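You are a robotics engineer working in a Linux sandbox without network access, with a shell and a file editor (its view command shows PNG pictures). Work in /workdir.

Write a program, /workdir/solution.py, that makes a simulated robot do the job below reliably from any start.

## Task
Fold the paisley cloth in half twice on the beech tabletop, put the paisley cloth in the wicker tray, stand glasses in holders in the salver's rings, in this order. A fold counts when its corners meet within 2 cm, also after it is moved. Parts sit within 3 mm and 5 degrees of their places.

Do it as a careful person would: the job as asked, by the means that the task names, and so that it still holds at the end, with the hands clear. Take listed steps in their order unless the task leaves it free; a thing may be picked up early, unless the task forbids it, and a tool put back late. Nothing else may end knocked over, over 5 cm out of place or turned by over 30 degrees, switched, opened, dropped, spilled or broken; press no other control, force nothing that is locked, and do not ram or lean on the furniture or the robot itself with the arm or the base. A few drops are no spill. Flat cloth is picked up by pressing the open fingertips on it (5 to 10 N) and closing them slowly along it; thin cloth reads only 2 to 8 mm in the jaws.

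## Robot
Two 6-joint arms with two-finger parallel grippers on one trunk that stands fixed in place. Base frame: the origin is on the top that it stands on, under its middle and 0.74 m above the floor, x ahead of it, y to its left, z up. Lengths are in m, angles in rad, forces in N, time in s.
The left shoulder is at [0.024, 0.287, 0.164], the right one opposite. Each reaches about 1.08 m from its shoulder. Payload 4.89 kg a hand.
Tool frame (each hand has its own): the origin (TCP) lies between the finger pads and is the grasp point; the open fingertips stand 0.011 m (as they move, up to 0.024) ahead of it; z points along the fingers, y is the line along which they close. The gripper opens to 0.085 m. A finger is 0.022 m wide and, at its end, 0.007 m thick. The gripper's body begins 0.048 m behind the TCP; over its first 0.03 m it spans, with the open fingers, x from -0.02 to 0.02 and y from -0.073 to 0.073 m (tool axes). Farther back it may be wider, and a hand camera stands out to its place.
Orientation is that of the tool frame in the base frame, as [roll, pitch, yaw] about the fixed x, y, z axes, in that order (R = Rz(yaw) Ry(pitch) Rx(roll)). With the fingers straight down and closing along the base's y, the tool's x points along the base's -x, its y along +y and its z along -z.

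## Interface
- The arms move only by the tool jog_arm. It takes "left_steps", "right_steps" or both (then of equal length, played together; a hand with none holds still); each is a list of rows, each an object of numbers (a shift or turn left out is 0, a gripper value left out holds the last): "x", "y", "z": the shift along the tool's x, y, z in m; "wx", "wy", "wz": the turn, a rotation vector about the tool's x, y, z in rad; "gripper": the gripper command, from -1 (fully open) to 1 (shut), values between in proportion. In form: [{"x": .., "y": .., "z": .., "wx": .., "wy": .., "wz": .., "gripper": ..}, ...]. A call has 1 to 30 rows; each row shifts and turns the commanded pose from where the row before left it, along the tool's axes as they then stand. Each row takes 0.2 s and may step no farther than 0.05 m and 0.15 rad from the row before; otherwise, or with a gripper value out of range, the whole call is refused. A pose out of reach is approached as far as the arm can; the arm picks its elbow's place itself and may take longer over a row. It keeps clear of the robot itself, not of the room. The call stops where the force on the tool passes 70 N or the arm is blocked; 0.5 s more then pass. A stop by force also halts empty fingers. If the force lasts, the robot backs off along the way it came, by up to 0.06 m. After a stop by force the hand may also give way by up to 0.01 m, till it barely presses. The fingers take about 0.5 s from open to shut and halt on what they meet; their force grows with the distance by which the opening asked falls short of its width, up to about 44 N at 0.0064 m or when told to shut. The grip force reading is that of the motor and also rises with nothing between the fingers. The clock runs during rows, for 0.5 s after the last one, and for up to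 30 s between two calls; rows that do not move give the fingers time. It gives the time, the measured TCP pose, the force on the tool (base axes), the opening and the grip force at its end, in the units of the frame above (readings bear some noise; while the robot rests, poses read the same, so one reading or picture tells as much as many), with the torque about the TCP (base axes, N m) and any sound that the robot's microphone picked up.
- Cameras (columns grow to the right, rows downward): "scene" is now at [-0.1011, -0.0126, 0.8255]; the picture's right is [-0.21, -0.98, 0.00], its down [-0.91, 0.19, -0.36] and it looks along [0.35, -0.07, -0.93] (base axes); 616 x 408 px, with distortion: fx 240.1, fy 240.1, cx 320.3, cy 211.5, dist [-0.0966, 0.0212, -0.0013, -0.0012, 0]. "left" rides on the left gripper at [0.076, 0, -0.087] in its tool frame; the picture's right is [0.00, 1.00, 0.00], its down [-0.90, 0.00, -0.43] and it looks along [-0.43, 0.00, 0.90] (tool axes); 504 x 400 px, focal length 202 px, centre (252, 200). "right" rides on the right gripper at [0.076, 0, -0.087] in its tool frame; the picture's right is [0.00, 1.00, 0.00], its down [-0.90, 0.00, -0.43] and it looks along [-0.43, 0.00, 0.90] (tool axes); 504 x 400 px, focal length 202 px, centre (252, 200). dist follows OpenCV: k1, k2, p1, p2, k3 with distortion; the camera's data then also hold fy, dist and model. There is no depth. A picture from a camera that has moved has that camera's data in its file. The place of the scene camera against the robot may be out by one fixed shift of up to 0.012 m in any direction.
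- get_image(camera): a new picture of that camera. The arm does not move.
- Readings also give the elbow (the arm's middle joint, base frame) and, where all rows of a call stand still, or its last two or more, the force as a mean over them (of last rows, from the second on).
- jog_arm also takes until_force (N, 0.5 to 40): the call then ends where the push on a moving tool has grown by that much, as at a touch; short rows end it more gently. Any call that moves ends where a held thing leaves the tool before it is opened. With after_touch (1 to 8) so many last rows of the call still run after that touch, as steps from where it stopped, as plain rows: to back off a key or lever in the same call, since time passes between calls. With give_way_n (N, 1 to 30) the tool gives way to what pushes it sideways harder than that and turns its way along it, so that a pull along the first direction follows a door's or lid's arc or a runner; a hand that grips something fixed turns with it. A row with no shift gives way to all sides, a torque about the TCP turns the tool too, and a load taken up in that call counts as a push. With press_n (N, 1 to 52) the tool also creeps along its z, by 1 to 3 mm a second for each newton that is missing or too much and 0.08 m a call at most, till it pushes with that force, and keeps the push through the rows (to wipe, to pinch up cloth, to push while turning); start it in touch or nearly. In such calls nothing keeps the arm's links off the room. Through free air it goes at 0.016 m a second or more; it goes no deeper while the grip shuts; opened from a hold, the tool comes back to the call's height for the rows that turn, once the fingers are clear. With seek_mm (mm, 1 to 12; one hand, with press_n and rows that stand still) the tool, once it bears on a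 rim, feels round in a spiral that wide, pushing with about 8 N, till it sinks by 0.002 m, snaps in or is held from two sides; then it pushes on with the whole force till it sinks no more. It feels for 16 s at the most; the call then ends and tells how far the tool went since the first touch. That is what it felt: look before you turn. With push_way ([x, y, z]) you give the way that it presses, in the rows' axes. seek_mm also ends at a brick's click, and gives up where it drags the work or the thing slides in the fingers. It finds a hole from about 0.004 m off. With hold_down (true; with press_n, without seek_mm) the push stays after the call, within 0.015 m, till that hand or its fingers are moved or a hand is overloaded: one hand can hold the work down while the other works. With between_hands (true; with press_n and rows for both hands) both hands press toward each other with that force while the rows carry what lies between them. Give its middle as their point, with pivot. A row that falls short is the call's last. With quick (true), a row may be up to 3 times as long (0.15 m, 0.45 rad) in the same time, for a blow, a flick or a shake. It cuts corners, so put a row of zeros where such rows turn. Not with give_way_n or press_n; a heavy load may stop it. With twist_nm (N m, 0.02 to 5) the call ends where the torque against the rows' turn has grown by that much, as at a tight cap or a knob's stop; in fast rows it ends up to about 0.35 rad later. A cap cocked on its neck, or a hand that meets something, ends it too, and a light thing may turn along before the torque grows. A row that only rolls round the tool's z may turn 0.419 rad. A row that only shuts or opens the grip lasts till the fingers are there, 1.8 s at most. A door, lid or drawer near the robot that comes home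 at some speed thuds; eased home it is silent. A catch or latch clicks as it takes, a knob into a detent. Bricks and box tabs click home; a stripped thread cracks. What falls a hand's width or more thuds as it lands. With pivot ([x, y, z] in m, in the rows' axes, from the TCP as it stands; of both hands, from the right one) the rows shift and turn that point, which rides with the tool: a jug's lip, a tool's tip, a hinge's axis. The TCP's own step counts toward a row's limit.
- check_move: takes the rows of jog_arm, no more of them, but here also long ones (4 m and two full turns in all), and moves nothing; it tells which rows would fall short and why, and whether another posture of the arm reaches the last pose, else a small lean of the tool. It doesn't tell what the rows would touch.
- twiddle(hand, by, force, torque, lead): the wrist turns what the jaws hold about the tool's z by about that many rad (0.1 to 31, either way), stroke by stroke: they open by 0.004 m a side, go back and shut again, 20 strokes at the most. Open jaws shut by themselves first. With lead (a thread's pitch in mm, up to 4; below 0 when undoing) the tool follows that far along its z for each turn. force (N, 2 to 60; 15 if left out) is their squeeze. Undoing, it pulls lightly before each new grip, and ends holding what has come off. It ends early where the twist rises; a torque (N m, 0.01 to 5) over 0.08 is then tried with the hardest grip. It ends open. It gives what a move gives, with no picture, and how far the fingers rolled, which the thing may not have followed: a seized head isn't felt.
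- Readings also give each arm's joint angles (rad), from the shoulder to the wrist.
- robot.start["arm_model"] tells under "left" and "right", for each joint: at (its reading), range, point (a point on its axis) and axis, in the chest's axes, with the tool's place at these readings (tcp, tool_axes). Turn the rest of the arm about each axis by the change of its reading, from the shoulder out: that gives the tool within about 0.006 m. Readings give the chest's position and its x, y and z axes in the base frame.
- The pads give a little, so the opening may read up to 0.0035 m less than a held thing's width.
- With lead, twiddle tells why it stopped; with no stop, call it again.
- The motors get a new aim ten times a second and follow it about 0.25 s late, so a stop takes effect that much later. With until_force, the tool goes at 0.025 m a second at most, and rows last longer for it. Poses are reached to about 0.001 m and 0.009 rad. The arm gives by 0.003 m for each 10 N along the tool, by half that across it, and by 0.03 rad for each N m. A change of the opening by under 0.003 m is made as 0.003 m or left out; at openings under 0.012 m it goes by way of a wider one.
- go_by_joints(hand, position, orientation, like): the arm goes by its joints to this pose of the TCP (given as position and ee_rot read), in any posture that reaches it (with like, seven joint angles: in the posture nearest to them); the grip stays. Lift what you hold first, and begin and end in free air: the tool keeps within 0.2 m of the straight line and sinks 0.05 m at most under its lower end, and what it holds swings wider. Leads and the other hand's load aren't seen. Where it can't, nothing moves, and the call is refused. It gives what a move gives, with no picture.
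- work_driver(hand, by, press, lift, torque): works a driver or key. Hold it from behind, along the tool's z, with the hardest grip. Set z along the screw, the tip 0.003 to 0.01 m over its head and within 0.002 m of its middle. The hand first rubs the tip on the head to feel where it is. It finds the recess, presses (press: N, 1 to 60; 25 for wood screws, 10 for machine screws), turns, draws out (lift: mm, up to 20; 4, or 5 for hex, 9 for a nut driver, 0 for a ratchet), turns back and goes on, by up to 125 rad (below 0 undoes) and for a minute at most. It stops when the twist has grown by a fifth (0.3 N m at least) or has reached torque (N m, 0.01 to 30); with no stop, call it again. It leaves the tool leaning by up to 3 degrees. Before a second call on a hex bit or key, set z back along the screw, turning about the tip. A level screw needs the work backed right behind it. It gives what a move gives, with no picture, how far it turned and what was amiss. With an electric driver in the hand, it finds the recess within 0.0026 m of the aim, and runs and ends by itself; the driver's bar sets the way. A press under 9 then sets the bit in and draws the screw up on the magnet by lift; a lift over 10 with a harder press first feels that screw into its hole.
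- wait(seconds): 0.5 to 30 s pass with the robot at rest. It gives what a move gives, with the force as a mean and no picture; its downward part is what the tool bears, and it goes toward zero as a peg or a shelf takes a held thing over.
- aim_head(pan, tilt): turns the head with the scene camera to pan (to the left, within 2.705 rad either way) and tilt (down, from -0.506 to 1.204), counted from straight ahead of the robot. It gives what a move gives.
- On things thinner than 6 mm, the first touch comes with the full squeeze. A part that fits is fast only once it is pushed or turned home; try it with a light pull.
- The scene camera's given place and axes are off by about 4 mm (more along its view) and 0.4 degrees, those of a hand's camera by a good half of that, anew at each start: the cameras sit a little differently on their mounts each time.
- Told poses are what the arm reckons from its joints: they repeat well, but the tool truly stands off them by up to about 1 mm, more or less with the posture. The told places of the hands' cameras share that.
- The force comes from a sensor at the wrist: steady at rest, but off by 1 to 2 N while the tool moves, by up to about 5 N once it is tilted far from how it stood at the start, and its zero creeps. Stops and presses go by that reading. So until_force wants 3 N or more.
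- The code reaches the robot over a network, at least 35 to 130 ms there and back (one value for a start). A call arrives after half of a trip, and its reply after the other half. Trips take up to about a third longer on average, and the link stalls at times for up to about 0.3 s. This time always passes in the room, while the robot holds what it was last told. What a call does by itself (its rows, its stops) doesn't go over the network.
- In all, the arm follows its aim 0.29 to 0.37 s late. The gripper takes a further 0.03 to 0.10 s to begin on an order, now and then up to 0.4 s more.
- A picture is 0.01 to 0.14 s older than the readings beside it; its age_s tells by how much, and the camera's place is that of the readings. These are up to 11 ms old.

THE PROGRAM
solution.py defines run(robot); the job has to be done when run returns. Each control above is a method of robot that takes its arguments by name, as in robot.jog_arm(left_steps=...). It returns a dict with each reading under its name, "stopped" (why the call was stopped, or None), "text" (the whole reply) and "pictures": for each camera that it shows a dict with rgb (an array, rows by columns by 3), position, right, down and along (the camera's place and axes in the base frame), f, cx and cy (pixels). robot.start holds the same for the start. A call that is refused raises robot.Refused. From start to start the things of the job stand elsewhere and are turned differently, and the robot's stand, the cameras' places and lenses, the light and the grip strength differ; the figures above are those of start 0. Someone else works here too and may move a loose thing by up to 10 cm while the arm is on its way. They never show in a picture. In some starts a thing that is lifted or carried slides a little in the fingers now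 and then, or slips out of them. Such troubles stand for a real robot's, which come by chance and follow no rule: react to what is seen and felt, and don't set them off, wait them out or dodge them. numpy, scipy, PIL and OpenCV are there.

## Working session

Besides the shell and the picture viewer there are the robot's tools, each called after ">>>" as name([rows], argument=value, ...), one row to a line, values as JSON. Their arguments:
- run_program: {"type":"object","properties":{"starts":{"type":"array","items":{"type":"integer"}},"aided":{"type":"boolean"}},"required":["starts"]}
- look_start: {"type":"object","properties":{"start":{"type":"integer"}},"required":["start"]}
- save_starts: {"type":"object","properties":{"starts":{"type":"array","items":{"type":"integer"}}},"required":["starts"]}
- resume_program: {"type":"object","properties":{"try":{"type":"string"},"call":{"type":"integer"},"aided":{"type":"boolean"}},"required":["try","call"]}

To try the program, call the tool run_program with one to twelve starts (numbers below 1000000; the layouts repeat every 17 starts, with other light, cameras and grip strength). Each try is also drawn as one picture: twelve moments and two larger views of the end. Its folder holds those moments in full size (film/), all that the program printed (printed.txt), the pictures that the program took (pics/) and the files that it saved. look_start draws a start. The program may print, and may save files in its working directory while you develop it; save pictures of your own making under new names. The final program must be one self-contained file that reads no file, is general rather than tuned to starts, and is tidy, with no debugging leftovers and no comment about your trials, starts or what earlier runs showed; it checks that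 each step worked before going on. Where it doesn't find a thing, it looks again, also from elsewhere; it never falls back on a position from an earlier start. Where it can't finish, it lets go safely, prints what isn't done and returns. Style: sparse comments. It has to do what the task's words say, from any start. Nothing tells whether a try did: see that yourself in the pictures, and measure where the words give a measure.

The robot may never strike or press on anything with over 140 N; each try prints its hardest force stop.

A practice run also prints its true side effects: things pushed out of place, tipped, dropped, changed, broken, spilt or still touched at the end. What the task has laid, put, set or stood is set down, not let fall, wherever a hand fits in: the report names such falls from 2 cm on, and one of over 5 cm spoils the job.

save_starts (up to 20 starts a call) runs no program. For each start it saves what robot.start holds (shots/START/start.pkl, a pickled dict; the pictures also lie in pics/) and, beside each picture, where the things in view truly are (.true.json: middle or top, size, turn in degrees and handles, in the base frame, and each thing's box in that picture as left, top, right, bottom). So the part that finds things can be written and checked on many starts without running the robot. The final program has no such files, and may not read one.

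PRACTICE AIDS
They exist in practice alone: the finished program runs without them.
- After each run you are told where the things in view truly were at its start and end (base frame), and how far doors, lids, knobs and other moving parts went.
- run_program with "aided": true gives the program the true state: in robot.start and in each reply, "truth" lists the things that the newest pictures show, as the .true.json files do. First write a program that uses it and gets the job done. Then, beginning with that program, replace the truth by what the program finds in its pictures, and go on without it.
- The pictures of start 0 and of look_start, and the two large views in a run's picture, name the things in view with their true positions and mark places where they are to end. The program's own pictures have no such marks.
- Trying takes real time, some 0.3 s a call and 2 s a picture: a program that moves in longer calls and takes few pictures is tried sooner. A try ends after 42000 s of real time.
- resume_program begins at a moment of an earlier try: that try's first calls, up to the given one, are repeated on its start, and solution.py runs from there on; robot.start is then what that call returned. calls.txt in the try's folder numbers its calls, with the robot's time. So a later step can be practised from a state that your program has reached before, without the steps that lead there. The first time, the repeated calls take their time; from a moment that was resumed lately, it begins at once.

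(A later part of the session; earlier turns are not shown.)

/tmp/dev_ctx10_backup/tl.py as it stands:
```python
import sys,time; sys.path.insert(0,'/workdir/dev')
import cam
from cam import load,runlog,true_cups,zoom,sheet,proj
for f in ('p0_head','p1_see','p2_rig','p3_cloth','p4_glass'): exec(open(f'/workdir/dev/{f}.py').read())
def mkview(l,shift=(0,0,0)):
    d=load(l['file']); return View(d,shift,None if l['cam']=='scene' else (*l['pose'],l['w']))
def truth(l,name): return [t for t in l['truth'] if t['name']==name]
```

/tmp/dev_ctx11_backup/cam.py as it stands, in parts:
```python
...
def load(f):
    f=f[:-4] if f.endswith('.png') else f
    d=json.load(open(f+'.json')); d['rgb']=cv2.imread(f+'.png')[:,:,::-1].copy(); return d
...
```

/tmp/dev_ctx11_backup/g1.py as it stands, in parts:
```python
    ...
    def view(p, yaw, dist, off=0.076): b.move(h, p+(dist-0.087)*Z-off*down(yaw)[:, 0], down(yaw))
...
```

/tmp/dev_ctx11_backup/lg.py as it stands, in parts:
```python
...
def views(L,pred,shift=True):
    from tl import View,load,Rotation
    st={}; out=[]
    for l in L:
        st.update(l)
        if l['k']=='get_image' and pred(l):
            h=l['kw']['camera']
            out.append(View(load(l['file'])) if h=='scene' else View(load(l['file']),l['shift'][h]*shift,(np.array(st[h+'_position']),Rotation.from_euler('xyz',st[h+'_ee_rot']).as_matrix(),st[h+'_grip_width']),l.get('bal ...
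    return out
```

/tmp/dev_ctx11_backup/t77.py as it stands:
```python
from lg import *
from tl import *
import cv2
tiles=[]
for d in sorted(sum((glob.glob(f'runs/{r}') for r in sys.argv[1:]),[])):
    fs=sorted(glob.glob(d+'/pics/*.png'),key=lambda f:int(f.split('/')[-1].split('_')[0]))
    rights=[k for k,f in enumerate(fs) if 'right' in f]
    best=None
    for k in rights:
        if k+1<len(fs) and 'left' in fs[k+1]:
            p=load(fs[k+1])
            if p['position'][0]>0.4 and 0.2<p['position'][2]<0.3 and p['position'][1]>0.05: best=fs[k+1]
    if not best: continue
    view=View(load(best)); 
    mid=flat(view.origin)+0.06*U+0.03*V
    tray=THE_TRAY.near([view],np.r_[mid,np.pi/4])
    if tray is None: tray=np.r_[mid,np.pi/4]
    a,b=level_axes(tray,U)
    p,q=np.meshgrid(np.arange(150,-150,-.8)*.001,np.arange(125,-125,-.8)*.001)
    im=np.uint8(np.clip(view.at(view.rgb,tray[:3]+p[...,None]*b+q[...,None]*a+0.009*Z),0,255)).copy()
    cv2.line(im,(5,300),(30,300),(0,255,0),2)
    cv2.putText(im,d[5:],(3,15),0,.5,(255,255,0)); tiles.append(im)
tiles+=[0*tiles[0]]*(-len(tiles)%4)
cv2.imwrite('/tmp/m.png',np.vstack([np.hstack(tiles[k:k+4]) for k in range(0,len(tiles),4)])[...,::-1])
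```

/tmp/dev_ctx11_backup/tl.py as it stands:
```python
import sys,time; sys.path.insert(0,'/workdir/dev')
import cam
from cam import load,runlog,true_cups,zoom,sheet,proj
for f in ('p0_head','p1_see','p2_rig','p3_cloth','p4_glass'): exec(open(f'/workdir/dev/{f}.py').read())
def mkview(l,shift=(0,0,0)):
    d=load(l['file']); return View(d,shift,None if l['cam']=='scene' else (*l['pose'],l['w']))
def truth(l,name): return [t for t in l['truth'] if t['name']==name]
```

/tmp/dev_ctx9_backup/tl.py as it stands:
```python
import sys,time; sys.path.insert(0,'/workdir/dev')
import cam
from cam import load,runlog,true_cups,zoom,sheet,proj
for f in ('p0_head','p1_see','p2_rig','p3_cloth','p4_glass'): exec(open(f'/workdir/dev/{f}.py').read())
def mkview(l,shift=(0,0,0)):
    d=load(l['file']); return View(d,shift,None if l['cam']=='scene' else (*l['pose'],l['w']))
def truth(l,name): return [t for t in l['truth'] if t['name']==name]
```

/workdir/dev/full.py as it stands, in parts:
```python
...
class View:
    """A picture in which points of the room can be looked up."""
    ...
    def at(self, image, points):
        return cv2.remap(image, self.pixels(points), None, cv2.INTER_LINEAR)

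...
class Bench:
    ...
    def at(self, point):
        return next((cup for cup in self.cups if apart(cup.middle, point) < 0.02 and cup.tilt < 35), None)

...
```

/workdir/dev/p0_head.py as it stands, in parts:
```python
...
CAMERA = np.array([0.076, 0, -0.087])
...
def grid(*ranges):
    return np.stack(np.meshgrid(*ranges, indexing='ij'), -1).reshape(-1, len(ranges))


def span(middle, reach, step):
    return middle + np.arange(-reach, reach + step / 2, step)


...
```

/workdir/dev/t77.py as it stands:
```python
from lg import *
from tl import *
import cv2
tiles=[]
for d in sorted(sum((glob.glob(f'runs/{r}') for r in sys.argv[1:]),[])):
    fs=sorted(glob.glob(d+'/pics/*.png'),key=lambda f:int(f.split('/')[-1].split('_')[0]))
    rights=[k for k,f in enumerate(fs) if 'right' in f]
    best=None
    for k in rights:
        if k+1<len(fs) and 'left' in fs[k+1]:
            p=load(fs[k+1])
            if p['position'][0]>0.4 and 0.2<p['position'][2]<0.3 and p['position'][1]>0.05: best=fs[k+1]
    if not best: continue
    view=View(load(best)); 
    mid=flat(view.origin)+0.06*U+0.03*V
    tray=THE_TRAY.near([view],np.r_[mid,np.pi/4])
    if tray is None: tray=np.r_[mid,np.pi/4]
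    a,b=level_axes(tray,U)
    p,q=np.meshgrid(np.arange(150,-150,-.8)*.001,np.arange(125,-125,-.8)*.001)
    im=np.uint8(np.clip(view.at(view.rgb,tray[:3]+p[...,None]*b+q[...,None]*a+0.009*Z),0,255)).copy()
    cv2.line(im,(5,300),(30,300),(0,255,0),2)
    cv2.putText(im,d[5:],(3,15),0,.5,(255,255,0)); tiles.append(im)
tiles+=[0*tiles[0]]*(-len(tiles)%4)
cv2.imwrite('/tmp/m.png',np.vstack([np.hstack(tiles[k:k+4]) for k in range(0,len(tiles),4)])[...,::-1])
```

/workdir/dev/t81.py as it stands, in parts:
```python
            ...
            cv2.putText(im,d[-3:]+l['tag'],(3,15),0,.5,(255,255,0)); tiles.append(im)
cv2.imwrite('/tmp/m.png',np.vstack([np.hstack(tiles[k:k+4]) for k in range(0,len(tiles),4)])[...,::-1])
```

```bash
cd /workdir/dev; cat > t82.py <<'E'
from lg import *
from tl import *
import cv2, json
from multiprocessing import Pool
Rc=np.array([[0,1,0],[-.903,0,-.43],[-.43,0,.903]]).T
def one(d):
    out=[]
    for f in sorted(glob.glob(d+'/pics/*right.json')):
        j=json.load(open(f))
        try: axes=np.array([j['right'],j['down'],j['along']]).T@Rc.T
        except Exception: return [('keys',list(j))]
        tcp=np.array(j['position'])-axes@CAMERA
        if tcp[2]<0.055 and tcp[0]>.45 and tcp[1]>-.05 and abs(axes[2,2])<.93 and axes[:,2]@V>0.1:
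            p=load(f[:-4]+'png'); view=View(p)
            patch = tcp + grid([0.04], span(-0.025, 0.01, 0.001), span(0.01, 0.02, 0.001)) @ axes.T
            v=view.at(view.dyed, patch[None])
            out.append((f[:-4]+'png',round(float(v.mean()),3),round(float((v>.5).mean()),3),tcp,axes))
    return out
R=sum(Pool(8).map(one,sorted(glob.glob('runs/02[0-9]_*')+glob.glob('runs/03*'))),[])
print(len(R),R[0][:3])
tiles=[]
for f,v,w,tcp,axes in sorted(R,key=lambda r:-r[1])[:20]:
    print(f,v,w); p=load(f)
    patch = tcp + np.array([[.04,-.035,-.01],[.04,-.015,-.01],[.04,-.015,.03],[.04,-.035,.03]]) @ axes.T
    q=patch-p['position']; z=q@p['along']
    px=np.c_[p['cx']+p['f']*(q@p['right'])/z,p['cy']+p['f']*(q@p['down'])/z]
    im=np.array(p['rgb']).copy(); cv2.polylines(im,[np.int32(px)],True,(0,255,0))
    im=im[110:310,110:390].copy()
    cv2.putText(im,f[5:8]+f[14:18]+f' {v} {w}',(3,15),0,.5,(255,255,0)); tiles.append(im)
cv2.imwrite('/tmp/m.png',np.vstack([np.hstack(tiles[k:k+5]) for k in range(0,len(tiles),5)])[...,::-1])
E
python3 t82.py
```

```text
133 ('runs/025_start102/pics/182_right.png', 0.099, 0.099)
runs/025_start107/pics/219_right.png 0.545 0.555
runs/025_start107/pics/237_right.png 0.501 0.502
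runs/025_start105/pics/285_right.png 0.479 0.483
runs/025_start107/pics/276_right.png 0.46 0.473
runs/025_start103/pics/182_right.png 0.452 0.416
runs/025_start104/pics/215_right.png 0.433 0.453
runs/025_start105/pics/178_right.png 0.382 0.389
runs/025_start104/pics/251_right.png 0.323 0.345
runs/025_start102/pics/219_right.png 0.226 0.237
runs/025_start102/pics/255_right.png 0.188 0.187
runs/025_start107/pics/201_right.png 0.182 0.187
runs/025_start104/pics/233_right.png 0.178 0.192
runs/025_start104/pics/179_right.png 0.173 0.185
runs/026_start316/pics/240_right.png 0.156 0.156
runs/033_start105/pics/196_right.png 0.139 0.143
runs/025_start108/pics/256_right.png 0.126 0.127
runs/026_start318/pics/244_right.png 0.122 0.125
runs/026_start318/pics/241_right.png 0.117 0.122
runs/033_start105/pics/178_right.png 0.108 0.113
runs/025_start108/pics/184_right.png 0.106 0.101
```

View /tmp/m.png

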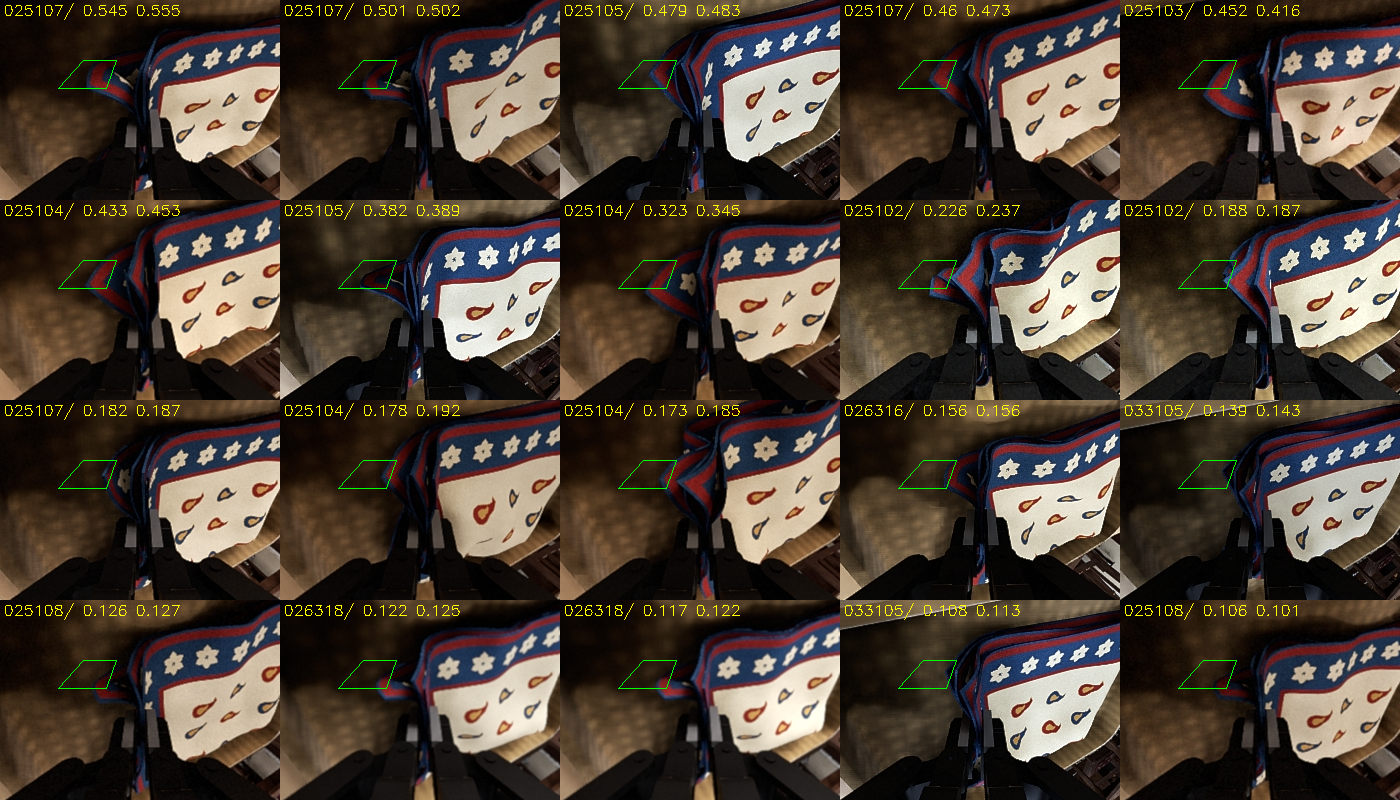

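>>> run_program(starts=[5012,5013,5014,5015,5016,5017,5018,5019,5020,5021,5022,5023], aided=false)

```text
start 5012: the program ran to its end; ended at 544 s after 308 calls; force stops 0; side effects: none; picture: runs/034_start5012/film.png
truly, at the start (base frame, m): paisley cloth middle [0.411, 0.138, 0.001], its own corners [[0.419, -0.121, 0.001], [0.653, 0.069, 0.001], [0.403, 0.385, 0.001], [0.169, 0.195, 0.001]], 100% lying open; beech tabletop top [0.212, 0.141, 0.0], turned -45.0 degrees; bread tray top [0.696, 0.291, 0.005], turned 44.0 degrees; tea salver middle [0.291, -0.205, 0.006], turned 42.0 degrees; silver glass holder middle [0.133, -0.168, 0.029], turned 45.0 degrees; ruby glass middle [0.067, -0.103, 0.047], turned 45.0 degrees; silver glass holder middle [0.186, -0.115, 0.029], turned 45.0 degrees; ruby glass middle [0.12, -0.049, 0.047], turned 45.0 degrees; silver glass holder middle [0.239, -0.062, 0.029], turned 45.0 degrees; ruby glass middle [0.173, 0.004, 0.047], turned 45.0 degrees; wicker tray middle [0.696, 0.291, 0.018], turned 44.0 degrees
truly, at the end (base frame, m): paisley cloth middle [0.694, 0.279, 0.012], its own corners [[0.704, 0.159, 0.012], [0.702, 0.165, 0.013], [0.7, 0.162, 0.006], [0.701, 0.166, 0.008]], 26% lying open; beech tabletop top [0.212, 0.141, 0.0], turned -45.0 degrees; bread tray top [0.696, 0.291, 0.005], turned 44.0 degrees; tea salver middle [0.291, -0.205, 0.006], turned 42.0 degrees; silver glass holder middle [0.355, -0.165, 0.025], turned 45.0 degrees; ruby glass middle [0.346, -0.156, 0.051], turned 37.0 degrees; silver glass holder middle [0.299, -0.216, 0.025], turned 40.0 degrees; ruby glass middle [0.291, -0.206, 0.051], turned 44.0 degrees; silver glass holder middle [0.243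, -0.266, 0.025], turned 39.0 degrees; ruby glass middle [0.236, -0.257, 0.051], turned 38.0 degrees

start 5013: the program ran to its end; ended at 570 s after 326 calls; force stops 0; side effects: none; picture: runs/034_start5013/film.png
truly, at the start (base frame, m): paisley cloth middle [0.405, 0.097, 0.001], its own corners [[0.428, -0.161, 0.001], [0.651, 0.042, 0.001], [0.384, 0.343, 0.001], [0.161, 0.141, 0.001]], 100% lying open; beech tabletop top [0.212, 0.141, 0.0], turned -45.0 degrees; bread tray top [0.676, 0.307, 0.005], turned 46.0 degrees; tea salver middle [0.288, -0.235, 0.006], turned 42.0 degrees; silver glass holder middle [0.133, -0.168, 0.029], turned 45.0 degrees; ruby glass middle [0.067, -0.103, 0.047], turned 45.0 degrees; silver glass holder middle [0.186, -0.115, 0.029], turned 45.0 degrees; ruby glass middle [0.12, -0.049, 0.047], turned 45.0 degrees; silver glass holder middle [0.239, -0.062, 0.029], turned 45.0 degrees; ruby glass middle [0.173, 0.004, 0.047], turned 45.0 degrees; wicker tray middle [0.676, 0.307, 0.018], turned 46.0 degrees
truly, at the end (base frame, m): paisley cloth middle [0.681, 0.297, 0.011], its own corners [[0.68, 0.176, 0.008], [0.679, 0.181, 0.01], [0.68, 0.179, 0.006], [0.685, 0.184, 0.008]], 27% lying open; beech tabletop top [0.212, 0.141, 0.0], turned -45.0 degrees; bread tray top [0.676, 0.307, 0.005], turned 46.0 degrees; tea salver middle [0.287, -0.236, 0.006], turned 42.0 degrees; silver glass holder middle [0.351, -0.195, 0.025], turned 40.0 degrees; ruby glass middle [0.343, -0.187, 0.051], turned 45.0 degrees; silver glass holder middle [0.295, -0.246, 0.025], turned 40.0 degrees; ruby glass middle [0.287, -0.237, 0.051], turned 45.0 degrees; silver glass holder middle [0.241, -0.296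, 0.025], turned 46.0 degrees; ruby glass middle [0.232, -0.287, 0.051], turned 46.0 degrees

start 5014: the program ran to its end; ended at 549 s after 314 calls; force stops 0; side effects: none; picture: runs/034_start5014/film.png
truly, at the start (base frame, m): paisley cloth middle [0.354, 0.056, 0.001], its own corners [[0.377, -0.202, 0.001], [0.6, 0.001, 0.001], [0.333, 0.302, 0.001], [0.11, 0.099, 0.001]], 100% lying open; beech tabletop top [0.141, 0.071, 0.0], turned -45.0 degrees; bread tray top [0.604, 0.22, 0.005], turned 54.0 degrees; tea salver middle [0.215, -0.275, 0.006], turned 44.0 degrees; silver glass holder middle [0.062, -0.239, 0.029], turned 45.0 degrees; ruby glass middle [-0.003, -0.173, 0.047], turned 45.0 degrees; silver glass holder middle [0.115, -0.186, 0.029], turned 45.0 degrees; ruby glass middle [0.05, -0.12, 0.047], turned 45.0 degrees; silver glass holder middle [0.168, -0.133, 0.029], turned 45.0 degrees; ruby glass middle [0.103, -0.067, 0.047], turned 45.0 degrees; wicker tray middle [0.604, 0.22, 0.018], turned 54.0 degrees
truly, at the end (base frame, m): paisley cloth middle [0.603, 0.208, 0.012], its own corners [[0.629, 0.088, 0.007], [0.627, 0.094, 0.012], [0.627, 0.096, 0.006], [0.623, 0.095, 0.007]], 26% lying open; beech tabletop top [0.141, 0.071, 0.0], turned -45.0 degrees; bread tray top [0.604, 0.22, 0.005], turned 54.0 degrees; tea salver middle [0.215, -0.275, 0.006], turned 44.0 degrees; silver glass holder middle [0.278, -0.232, 0.025], turned 45.0 degrees; ruby glass middle [0.269, -0.224, 0.051], turned 45.0 degrees; silver glass holder middle [0.225, -0.284, 0.025], turned 45.0 degrees; ruby glass middle [0.217, -0.275, 0.051], turned 44.0 degrees; silver glass holder middle [0.174, -0.329, 0.025],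 turned 79.0 degrees; ruby glass middle [0.162, -0.326, 0.051], turned 45.0 degrees

start 5015: the program ran to its end; ended at 599 s after 352 calls; force stops 0; side effects: none; picture: runs/034_start5015/film.png
truly, at the start (base frame, m): paisley cloth middle [0.388, 0.091, 0.001], its own corners [[0.428, -0.165, 0.001], [0.637, 0.052, 0.001], [0.351, 0.336, 0.001], [0.142, 0.119, 0.001]], 100% lying open; beech tabletop top [0.177, 0.106, 0.0], turned -45.0 degrees; bread tray top [0.656, 0.267, 0.005], turned 47.0 degrees; tea salver middle [0.263, -0.265, 0.006], turned 44.0 degrees; silver glass holder middle [0.097, -0.203, 0.029], turned 45.0 degrees; ruby glass middle [0.032, -0.138, 0.047], turned 45.0 degrees; silver glass holder middle [0.15, -0.15, 0.029], turned 45.0 degrees; ruby glass middle [0.085, -0.085, 0.047], turned 45.0 degrees; silver glass holder middle [0.246, -0.068, 0.027], turned -135.0 degrees; ruby glass middle [0.138, -0.032, 0.047], turned 45.0 degrees; wicker tray middle [0.656, 0.267, 0.018], turned 47.0 degrees
truly, at the end (base frame, m): paisley cloth middle [0.65, 0.256, 0.012], its own corners [[0.666, 0.136, 0.01], [0.664, 0.142, 0.013], [0.662, 0.139, 0.006], [0.665, 0.142, 0.008]], 25% lying open; beech tabletop top [0.177, 0.106, 0.0], turned -45.0 degrees; bread tray top [0.656, 0.267, 0.005], turned 47.0 degrees; tea salver middle [0.263, -0.265, 0.006], turned 44.0 degrees; silver glass holder middle [0.326, -0.223, 0.025], turned 45.0 degrees; ruby glass middle [0.317, -0.214, 0.051], turned 44.0 degrees; silver glass holder middle [0.273, -0.274, 0.025], turned 44.0 degrees; ruby glass middle [0.209, -0.318, 0.051], turned 45.0 degrees; silver glass holder middle [0.2, -0.308, 0.025], turned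 -136.0 degrees; ruby glass middle [0.264, -0.266, 0.051], turned 52.0 degrees
Trying again: the glass is no longer where it was.

start 5016: the program ran to its end; ended at 553 s after 367 calls; force stops 0; side effects: none; picture: runs/034_start5016/film.png
truly, at the start (base frame, m): paisley cloth middle [0.345, 0.059, 0.001], its own corners [[0.366, -0.199, 0.001], [0.59, 0.003, 0.001], [0.324, 0.305, 0.001], [0.1, 0.103, 0.001]], 100% lying open; beech tabletop top [0.141, 0.071, 0.0], turned -45.0 degrees; bread tray top [0.581, 0.25, 0.005], turned 45.0 degrees; tea salver middle [0.235, -0.285, 0.006], turned 44.0 degrees; silver glass holder middle [0.061, -0.232, 0.029], turned 42.0 degrees; ruby glass middle [-0.001, -0.164, 0.047], turned 42.0 degrees; silver glass holder middle [0.117, -0.181, 0.029], turned 42.0 degrees; ruby glass middle [0.054, -0.113, 0.047], turned 42.0 degrees; silver glass holder middle [0.172, -0.131, 0.029], turned 42.0 degrees; ruby glass middle [0.136, -0.037, 0.047], turned 133.0 degrees; wicker tray middle [0.581, 0.25, 0.018], turned 45.0 degrees
truly, at the end (base frame, m): paisley cloth middle [0.579, 0.237, 0.012], its own corners [[0.589, 0.115, 0.01], [0.587, 0.121, 0.012], [0.589, 0.121, 0.006], [0.587, 0.124, 0.008]], 25% lying open; beech tabletop top [0.141, 0.071, 0.0], turned -45.0 degrees; bread tray top [0.581, 0.25, 0.005], turned 45.0 degrees; tea salver middle [0.235, -0.285, 0.006], turned 44.0 degrees; silver glass holder middle [0.3, -0.242, 0.025], turned 46.0 degrees; ruby glass middle [0.291, -0.234, 0.051], turned 42.0 degrees; silver glass holder middle [0.244, -0.294, 0.025], turned 44.0 degrees; ruby glass middle [0.235, -0.286, 0.051], turned 42.0 degrees; silver glass holder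 middle [0.192, -0.341, 0.025], turned 72.0 degrees; ruby glass middle [0.18, -0.338, 0.051], turned 134.0 degrees

start 5017: the program ran to its end; ended at 650 s after 405 calls; force stops 0; side effects: none; picture: runs/034_start5017/film.png
truly, at the start (base frame, m): paisley cloth middle [0.317, 0.037, 0.001], its own corners [[0.354, -0.219, 0.001], [0.565, -0.005, 0.001], [0.282, 0.282, 0.001], [0.07, 0.067, 0.001]], 100% lying open; beech tabletop top [0.141, 0.071, 0.0], turned -45.0 degrees; bread tray top [0.607, 0.226, 0.005], turned 53.0 degrees; tea salver middle [0.211, -0.3, 0.006], turned 44.0 degrees; silver glass holder middle [0.062, -0.239, 0.029], turned 45.0 degrees; ruby glass middle [-0.003, -0.173, 0.047], turned 45.0 degrees; silver glass holder middle [0.115, -0.186, 0.029], turned 45.0 degrees; ruby glass middle [0.05, -0.12, 0.047], turned 45.0 degrees; silver glass holder middle [0.168, -0.133, 0.029], turned 45.0 degrees; ruby glass middle [0.103, -0.067, 0.047], turned 45.0 degrees; wicker tray middle [0.607, 0.226, 0.018], turned 53.0 degrees
truly, at the end (base frame, m): paisley cloth middle [0.609, 0.222, 0.01], its own corners [[0.629, 0.1, 0.009], [0.627, 0.106, 0.013], [0.632, 0.11, 0.006], [0.63, 0.108, 0.008]], 27% lying open; beech tabletop top [0.141, 0.071, 0.0], turned -45.0 degrees; bread tray top [0.607, 0.226, 0.005], turned 53.0 degrees; tea salver middle [0.211, -0.299, 0.006], turned 44.0 degrees; silver glass holder middle [0.275, -0.255, 0.025], turned 46.0 degrees; ruby glass middle [0.266, -0.246, 0.051], turned 46.0 degrees; silver glass holder middle [0.221, -0.308, 0.025], turned 45.0 degrees; ruby glass middle [0.212, -0.298, 0.051], turned 44.0 degrees; silver glass holder middle [0.169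, -0.355, 0.025], turned 70.0 degrees; ruby glass middle [0.158, -0.35, 0.051], turned 47.0 degrees
Trying again: a move was stopped: stopped in row 5 (left hand): the held thing left the tool; the commanded pose is now the measured one.
Trying again: a move was stopped: stopped in row 5 (left hand): the held thing left the tool; the commanded pose is now the measured one.

start 5018: the program ran to its end; ended at 602 s after 344 calls; force stops 0; side effects: none; picture: runs/034_start5018/film.png
truly, at the start (base frame, m): paisley cloth middle [0.398, 0.133, 0.001], its own corners [[0.413, -0.125, 0.001], [0.642, 0.071, 0.001], [0.383, 0.38, 0.001], [0.154, 0.183, 0.001]], 100% lying open; beech tabletop top [0.212, 0.141, 0.0], turned -45.0 degrees; bread tray top [0.66, 0.312, 0.005], turned 33.0 degrees; tea salver middle [0.282, -0.232, 0.006], turned 46.0 degrees; silver glass holder middle [0.138, -0.156, 0.029], turned 42.0 degrees; ruby glass middle [0.076, -0.087, 0.047], turned 42.0 degrees; silver glass holder middle [0.194, -0.106, 0.029], turned 42.0 degrees; ruby glass middle [0.132, -0.037, 0.047], turned 42.0 degrees; silver glass holder middle [0.25, -0.056, 0.029], turned 42.0 degrees; ruby glass middle [0.188, 0.013, 0.047], turned 42.0 degrees; wicker tray middle [0.66, 0.312, 0.018], turned 33.0 degrees
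truly, at the end (base frame, m): paisley cloth middle [0.658, 0.298, 0.012], its own corners [[0.632, 0.178, 0.008], [0.634, 0.184, 0.01], [0.634, 0.183, 0.006], [0.638, 0.188, 0.008]], 26% lying open; beech tabletop top [0.212, 0.141, 0.0], turned -45.0 degrees; bread tray top [0.66, 0.312, 0.005], turned 33.0 degrees; tea salver middle [0.282, -0.232, 0.006], turned 46.0 degrees; silver glass holder middle [0.343, -0.187, 0.025], turned 49.0 degrees; ruby glass middle [0.333, -0.179, 0.051], turned 42.0 degrees; silver glass holder middle [0.29, -0.24, 0.025], turned 48.0 degrees; ruby glass middle [0.28, -0.233, 0.051], turned 41.0 degrees; silver glass holder middle [0.238, -0.294, 0.025], turned 46.0 degrees; ruby glass middle [0.229, -0.286, 0.051], turned 41.0 degrees
Trying again: the holder is no longer where it was.

start 5019: the program ran to its end; ended at 581 s after 396 calls; force stops 0; side effects: none; picture: runs/034_start5019/film.png
truly, at the start (base frame, m): paisley cloth middle [0.328, 0.078, 0.001], its own corners [[0.35, -0.18, 0.001], [0.574, 0.022, 0.001], [0.308, 0.324, 0.001], [0.084, 0.122, 0.001]], 100% lying open; beech tabletop top [0.141, 0.071, 0.0], turned -45.0 degrees; bread tray top [0.594, 0.212, 0.005], turned 43.0 degrees; tea salver middle [0.217, -0.307, 0.006], turned 43.0 degrees; silver glass holder middle [0.062, -0.239, 0.029], turned 45.0 degrees; ruby glass middle [-0.003, -0.173, 0.047], turned 45.0 degrees; silver glass holder middle [0.115, -0.186, 0.029], turned 45.0 degrees; ruby glass middle [0.05, -0.12, 0.047], turned 45.0 degrees; silver glass holder middle [0.168, -0.133, 0.029], turned 45.0 degrees; ruby glass middle [0.103, -0.067, 0.047], turned 45.0 degrees; wicker tray middle [0.594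, 0.212, 0.018], turned 43.0 degrees
truly, at the end (base frame, m): paisley cloth middle [0.593, 0.204, 0.011], its own corners [[0.589, 0.081, 0.009], [0.59, 0.088, 0.013], [0.592, 0.088, 0.006], [0.59, 0.09, 0.008]], 27% lying open; beech tabletop top [0.141, 0.071, 0.0], turned -45.0 degrees; bread tray top [0.594, 0.212, 0.005], turned 43.0 degrees; tea salver middle [0.217, -0.306, 0.006], turned 43.0 degrees; silver glass holder middle [0.28, -0.264, 0.025], turned 44.0 degrees; ruby glass middle [0.272, -0.254, 0.051], turned 45.0 degrees; silver glass holder middle [0.225, -0.315, 0.025], turned 41.0 degrees; ruby glass middle [0.217, -0.306, 0.051], turned 45.0 degrees; silver glass holder middle [0.174, -0.36, 0.025], turned 70.0 degrees; ruby glass middle [0.163, -0.356, 0.051], turned 50.0 degrees

start 5020: the program ran to its end; ended at 587 s after 342 calls; force stops 0; side effects: none; picture: runs/034_start5020/film.png
truly, at the start (base frame, m): paisley cloth middle [0.353, 0.098, 0.001], its own corners [[0.414, -0.153, 0.001], [0.604, 0.081, 0.001], [0.295, 0.339, 0.001], [0.105, 0.105, 0.001]], 100% lying open; beech tabletop top [0.177, 0.106, 0.0], turned -45.0 degrees; bread tray top [0.633, 0.243, 0.005], turned 44.0 degrees; tea salver middle [0.255, -0.26, 0.006], turned 42.0 degrees; silver glass holder middle [0.097, -0.203, 0.029], turned 45.0 degrees; ruby glass middle [0.032, -0.138, 0.047], turned 45.0 degrees; silver glass holder middle [0.15, -0.15, 0.029], turned 45.0 degrees; ruby glass middle [0.085, -0.085, 0.047], turned 45.0 degrees; silver glass holder middle [0.203, -0.097, 0.029], turned 45.0 degrees; ruby glass middle [0.138, -0.032, 0.047], turned 45.0 degrees; wicker tray middle [0.633, 0.243, 0.018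], turned 44.0 degrees
truly, at the end (base frame, m): paisley cloth middle [0.633, 0.229, 0.01], its own corners [[0.641, 0.108, 0.008], [0.641, 0.115, 0.011], [0.64, 0.112, 0.006], [0.637, 0.113, 0.007]], 27% lying open; beech tabletop top [0.177, 0.106, 0.0], turned -45.0 degrees; bread tray top [0.633, 0.243, 0.005], turned 44.0 degrees; tea salver middle [0.255, -0.261, 0.006], turned 42.0 degrees; silver glass holder middle [0.321, -0.221, 0.025], turned 47.0 degrees; ruby glass middle [0.312, -0.212, 0.051], turned 45.0 degrees; silver glass holder middle [0.263, -0.272, 0.025], turned 40.0 degrees; ruby glass middle [0.255, -0.263, 0.051], turned 45.0 degrees; silver glass holder middle [0.208, -0.321, 0.025], turned 46.0 degrees; ruby glass middle [0.199, -0.313, 0.051], turned 45.0 degrees

start 5021: the program ran to its end; ended at 779 s after 474 calls; force stops 0; side effects: none; picture: runs/034_start5021/film.png
truly, at the start (base frame, m): paisley cloth middle [0.325, 0.076, 0.001], its own corners [[0.377, -0.178, 0.001], [0.575, 0.05, 0.001], [0.274, 0.318, 0.001], [0.077, 0.09, 0.001]], 100% lying open; beech tabletop top [0.141, 0.071, 0.0], turned -45.0 degrees; bread tray top [0.599, 0.249, 0.005], turned 44.0 degrees; tea salver middle [0.243, -0.269, 0.006], turned 49.0 degrees; silver glass holder middle [0.062, -0.239, 0.029], turned 45.0 degrees; ruby glass middle [-0.003, -0.173, 0.047], turned 45.0 degrees; silver glass holder middle [0.115, -0.186, 0.029], turned 45.0 degrees; ruby glass middle [0.05, -0.12, 0.047], turned 45.0 degrees; silver glass holder middle [0.168, -0.133, 0.029], turned 45.0 degrees; ruby glass middle [0.103, -0.067, 0.047], turned 45.0 degrees; wicker tray middle [0.599, 0.249, 0.018], turned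 44.0 degrees
truly, at the end (base frame, m): paisley cloth middle [0.599, 0.243, 0.01], its own corners [[0.593, 0.121, 0.009], [0.595, 0.129, 0.015], [0.598, 0.124, 0.006], [0.595, 0.125, 0.008]], 27% lying open; beech tabletop top [0.141, 0.071, 0.0], turned -45.0 degrees; bread tray top [0.599, 0.249, 0.005], turned 44.0 degrees; tea salver middle [0.243, -0.269, 0.006], turned 49.0 degrees; silver glass holder middle [0.301, -0.221, 0.025], turned 51.0 degrees; ruby glass middle [0.291, -0.213, 0.051], turned -99.0 degrees; silver glass holder middle [0.253, -0.277, 0.025], turned 50.0 degrees; ruby glass middle [0.243, -0.268, 0.051], turned 45.0 degrees; silver glass holder middle [0.206, -0.332, 0.025], turned 65.0 degrees; ruby glass middle [0.195, -0.327, 0.051], turned 46.0 degrees
Trying again: a move was stopped: stopped in row 5 (left hand): the held thing left the tool; the commanded pose is now the measured one.
Trying again: the fingers met something on their way down.
Trying again: a move was stopped: stopped in row 10 (left hand): the held thing left the tool; the commanded pose is now the measured one.

start 5022: the program ran to its end; ended at 614 s after 403 calls; force stops 0; side effects: none; picture: runs/034_start5022/film.png
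truly, at the start (base frame, m): paisley cloth middle [0.331, 0.088, 0.001], its own corners [[0.379, -0.167, 0.001], [0.581, 0.058, 0.001], [0.285, 0.331, 0.001], [0.083, 0.107, 0.001]], 100% lying open; beech tabletop top [0.141, 0.071, 0.0], turned -45.0 degrees; bread tray top [0.584, 0.254, 0.005], turned 35.0 degrees; tea salver middle [0.205, -0.276, 0.006], turned 45.0 degrees; silver glass holder middle [0.062, -0.239, 0.029], turned 45.0 degrees; ruby glass middle [-0.003, -0.173, 0.047], turned 45.0 degrees; silver glass holder middle [0.115, -0.186, 0.029], turned 45.0 degrees; ruby glass middle [0.05, -0.12, 0.047], turned 45.0 degrees; silver glass holder middle [0.168, -0.133, 0.029], turned 45.0 degrees; ruby glass middle [0.103, -0.067, 0.047], turned 45.0 degrees; wicker tray middle [0.584, 0.254, 0.018], turned 35.0 degrees
truly, at the end (base frame, m): paisley cloth middle [0.58, 0.244, 0.011], its own corners [[0.563, 0.124, 0.009], [0.564, 0.13, 0.013], [0.565, 0.126, 0.006], [0.568, 0.13, 0.008]], 27% lying open; beech tabletop top [0.141, 0.071, 0.0], turned -45.0 degrees; bread tray top [0.584, 0.254, 0.005], turned 35.0 degrees; tea salver middle [0.205, -0.275, 0.006], turned 45.0 degrees; silver glass holder middle [0.267, -0.23, 0.025], turned 50.0 degrees; ruby glass middle [0.257, -0.222, 0.051], turned 45.0 degrees; silver glass holder middle [0.214, -0.284, 0.025], turned 45.0 degrees; ruby glass middle [0.205, -0.275, 0.051], turned 45.0 degrees; silver glass holder middle [0.164, -0.33, 0.025], turned 81.0 degrees; ruby glass middle [0.151, -0.328, 0.051], turned 42.0 degrees
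Trying again: the holder is no longer where it was.

start 5023: the program ran to its end; ended at 615 s after 397 calls; force stops 0; side effects: none; picture: runs/034_start5023/film.png
truly, at the start (base frame, m): paisley cloth middle [0.347, 0.067, 0.001], its own corners [[0.367, -0.191, 0.001], [0.593, 0.01, 0.001], [0.328, 0.314, 0.001], [0.103, 0.113, 0.001]], 100% lying open; beech tabletop top [0.141, 0.071, 0.0], turned -45.0 degrees; bread tray top [0.58, 0.274, 0.005], turned 48.0 degrees; tea salver middle [0.236, -0.276, 0.006], turned 44.0 degrees; silver glass holder middle [0.062, -0.239, 0.029], turned 45.0 degrees; ruby glass middle [-0.004, -0.173, 0.047], turned 45.0 degrees; silver glass holder middle [0.115, -0.186, 0.029], turned 45.0 degrees; ruby glass middle [0.049, -0.12, 0.047], turned 45.0 degrees; silver glass holder middle [0.2, -0.086, 0.025], turned -161.0 degrees; ruby glass middle [0.16, 0.025, 0.021], turned -45.0 degrees; wicker tray middle [0.58, 0.274, 0.018], turned 48.0 degrees
truly, at the end (base frame, m): paisley cloth middle [0.579, 0.265, 0.011], its own corners [[0.588, 0.143, 0.008], [0.589, 0.151, 0.013], [0.592, 0.15, 0.006], [0.59, 0.15, 0.007]], 26% lying open; beech tabletop top [0.141, 0.071, 0.0], turned -45.0 degrees; bread tray top [0.58, 0.274, 0.005], turned 48.0 degrees; tea salver middle [0.236, -0.276, 0.006], turned 44.0 degrees; silver glass holder middle [0.3, -0.233, 0.025], turned 46.0 degrees; ruby glass middle [0.291, -0.223, 0.051], turned 44.0 degrees; silver glass holder middle [0.246, -0.285, 0.025], turned 47.0 degrees; ruby glass middle [0.237, -0.276, 0.051], turned 44.0 degrees; silver glass holder middle [0.184, -0.316, 0.025], turned 171.0 degrees; ruby glass middle [0.182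, -0.328, 0.051], turned 60.0 degrees
```

```bash
cd /workdir; cmp solution.py /tmp/final_v2.py && echo same; cmp solution.py runs/034_start5012/solution.py && echo same_as_run; cat > /tmp/m034.py <<'E'
import numpy as np
D={5012:([[0.704,0.159,0.012],[0.702,0.165,0.013],[0.7,0.162,0.006],[0.701,0.166,0.008]],(0.291,-0.205,42),[(0.346,-0.156),(0.291,-0.206),(0.236,-0.257)]),
5013:([[0.68,0.176,0.008],[0.679,0.181,0.01],[0.68,0.179,0.006],[0.685,0.184,0.008]],(0.287,-0.236,42),[(0.343,-0.187),(0.287,-0.237),(0.232,-0.287)]),
5014:([[0.629,0.088,0.007],[0.627,0.094,0.012],[0.627,0.096,0.006],[0.623,0.095,0.007]],(0.215,-0.275,44),[(0.269,-0.224),(0.217,-0.275),(0.162,-0.326)]),
5015:([[0.666,0.136,0.01],[0.664,0.142,0.013],[0.662,0.139,0.006],[0.665,0.142,0.008]],(0.263,-0.265,44),[(0.317,-0.214),(0.264,-0.266),(0.209,-0.318)]),
5016:([[0.589,0.115,0.01],[0.587,0.121,0.012],[0.589,0.121,0.006],[0.587,0.124,0.008]],(0.235,-0.285,44),[(0.291,-0.234),(0.235,-0.286),(0.18,-0.338)]),
5017:([[0.629,0.1,0.009],[0.627,0.106,0.013],[0.632,0.11,0.006],[0.63,0.108,0.008]],(0.211,-0.299,44),[(0.266,-0.246),(0.212,-0.298),(0.158,-0.35)]),
5018:([[0.632,0.178,0.008],[0.634,0.184,0.01],[0.634,0.183,0.006],[0.638,0.188,0.008]],(0.282,-0.232,46),[(0.333,-0.179),(0.28,-0.233),(0.229,-0.286)]),
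5019:([[0.589,0.081,0.009],[0.59,0.088,0.013],[0.592,0.088,0.006],[0.59,0.09,0.008]],(0.217,-0.306,43),[(0.272,-0.254),(0.217,-0.306),(0.163,-0.356)]),
5020:([[0.641,0.108,0.008],[0.641,0.115,0.011],[0.64,0.112,0.006],[0.637,0.113,0.007]],(0.255,-0.261,42),[(0.312,-0.212),(0.255,-0.263),(0.199,-0.313)]),
5021:([[0.593,0.121,0.009],[0.595,0.129,0.015],[0.598,0.124,0.006],[0.595,0.125,0.008]],(0.243,-0.269,49),[(0.291,-0.213),(0.243,-0.268),(0.195,-0.327)]),
5022:([[0.563,0.124,0.009],[0.564,0.13,0.013],[0.565,0.126,0.006],[0.568,0.13,0.008]],(0.205,-0.275,45),[(0.257,-0.222),(0.205,-0.275),(0.151,-0.328)]),
5023:([[0.588,0.143,0.008],[0.589,0.151,0.013],[0.592,0.15,0.006],[0.59,0.15,0.007]],(0.236,-0.276,44),[(0.291,-0.223),(0.237,-0.276),(0.182,-0.328)])}
for s,(C,(x,y,a),G) in D.items():
    C=np.array(C); d=np.array([np.cos(np.radians(a)),np.sin(np.radians(a))])
    R=np.array([x,y])+0.075*np.outer([1,0,-1],d)
    print(s,'corners %.0f mm'%(1000*np.linalg.norm(C[:,None]-C,axis=-1).max()),'glasses',np.round(1000*np.linalg.norm(np.array(G)-R,axis=1),1))
E
python3 /tmp/m034.py; cd dev; python3 t77.py '034*'
```

```text
same
same_as_run
5012 corners 9 mm glasses [1.4 1.  2. ]
5013 corners 9 mm glasses [1.2 1.  1.1]
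5014 corners 9 mm glasses [1.1 2.  1.5]
5015 corners 8 mm glasses [1.1 1.4 0.9]
5016 corners 9 mm glasses [2.3 1.  1.4]
5017 corners 11 mm glasses [1.4 1.4 1.5]
5018 corners 12 mm glasses [1.5 2.2 0.9]
5019 corners 9 mm glasses [0.9 0.  1.4]
5020 corners 8 mm glasses [1.7 2.  1.8]
5021 corners 11 mm glasses [1.3 1.  1.8]
5022 corners 8 mm glasses [1. 0. 1.]
5023 corners 9 mm glasses [1.4 1.  0.1]
```

View /tmp/m.png

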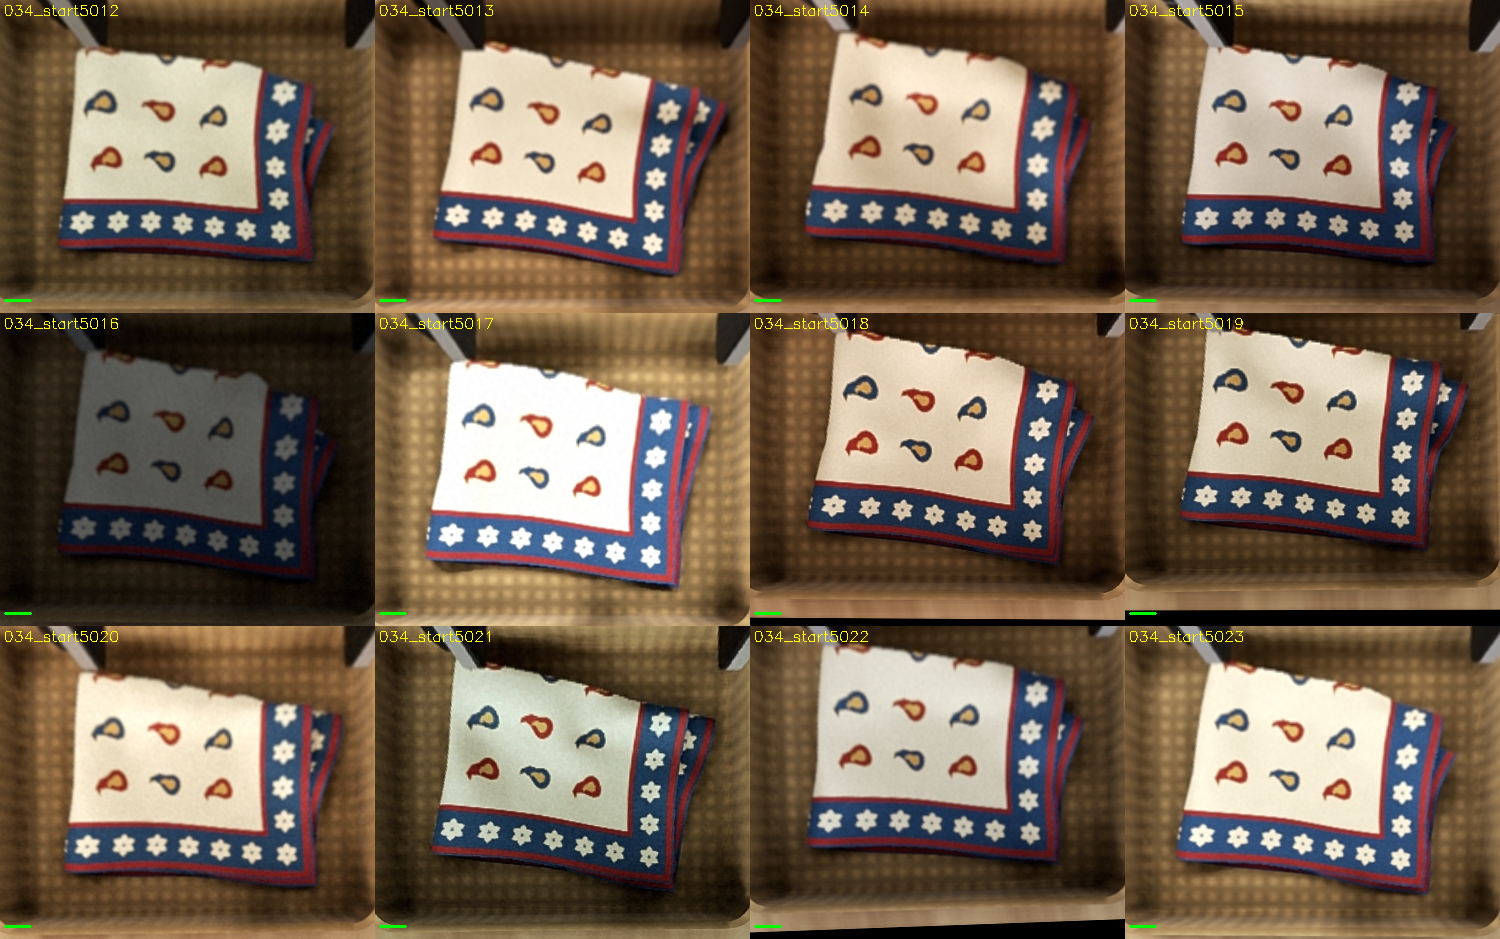

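View /workdir/runs/034_start5021/film.png

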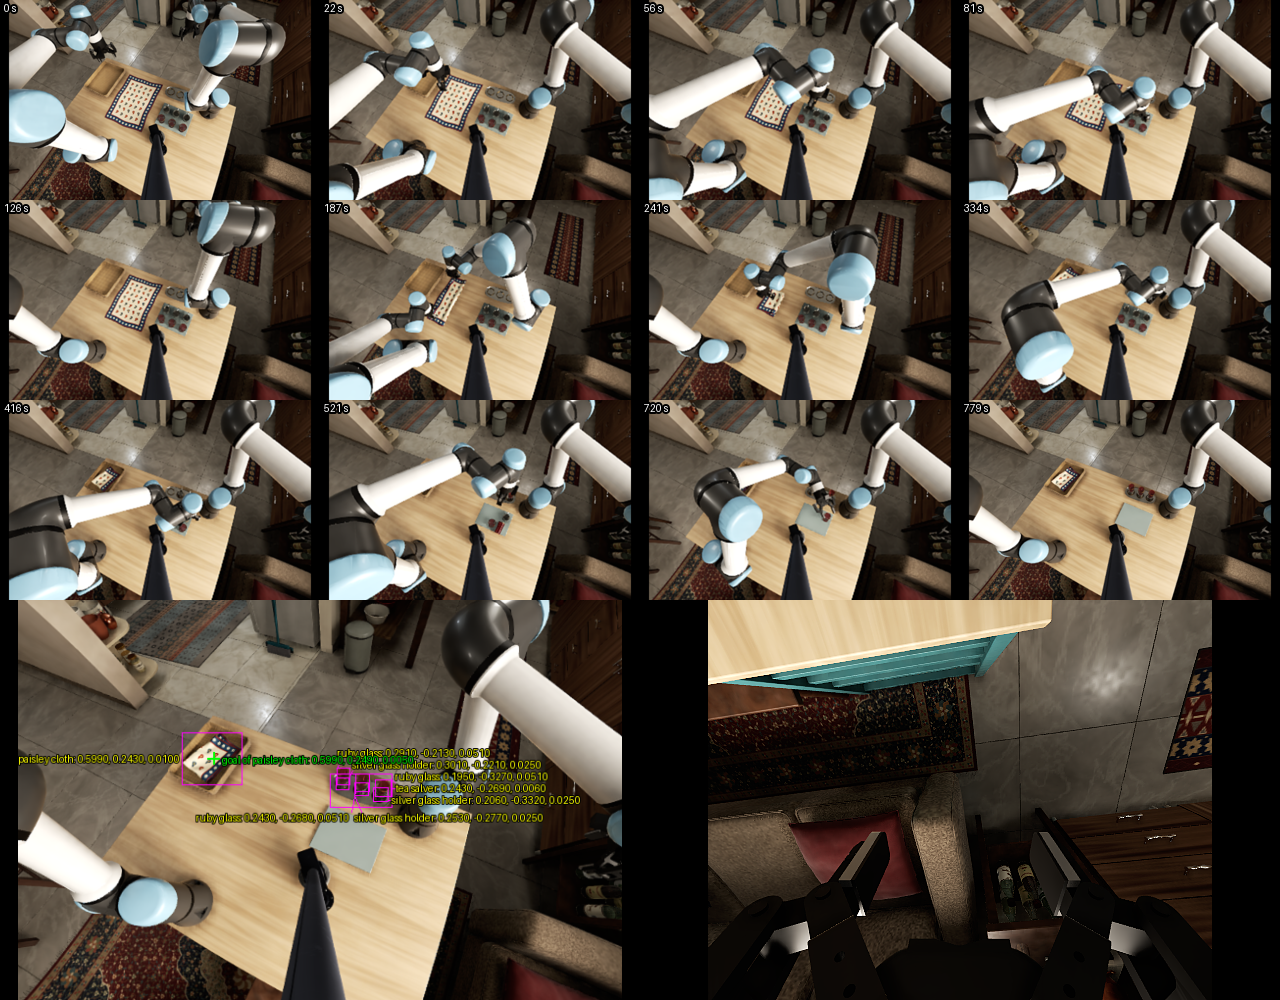

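```bash
cd /workdir; python3 - <<'E'
import glob,json,cv2,numpy as np
for s in (5021,5017):
    d=f'runs/034_start{s}'
    fs=sorted(glob.glob(d+'/pics/*.png'),key=lambda f:int(f.split('/')[-1].split('_')[0]))
    keep=[]
    for f in fs:
        j=json.load(open(f[:-3]+'json'))
        keep.append((f,j))
    # after the cloth: last right picture
    k=max(i for i,(f,j) in enumerate(keep) if 'right' in f and j['position'][0]>0.45)
    keep=keep[k+2:]
    print(s,len(keep))
    tiles=[]
    for f,j in keep:
        im=cv2.resize(cv2.imread(f),(200,159),interpolation=cv2.INTER_AREA)
        cv2.putText(im,f.split('/')[-1][:5]+' %.2f'%j['position'][2],(2,12),0,.45,(0,255,255)); tiles.append(im)
    tiles+=[0*tiles[0]]*(-len(tiles)%9)
    cv2.imwrite(f'/tmp/s{s}.png',np.vstack([np.hstack(tiles[i:i+9]) for i in range(0,len(tiles),9)]))
E
```

```text
5021 68
5017 48
```

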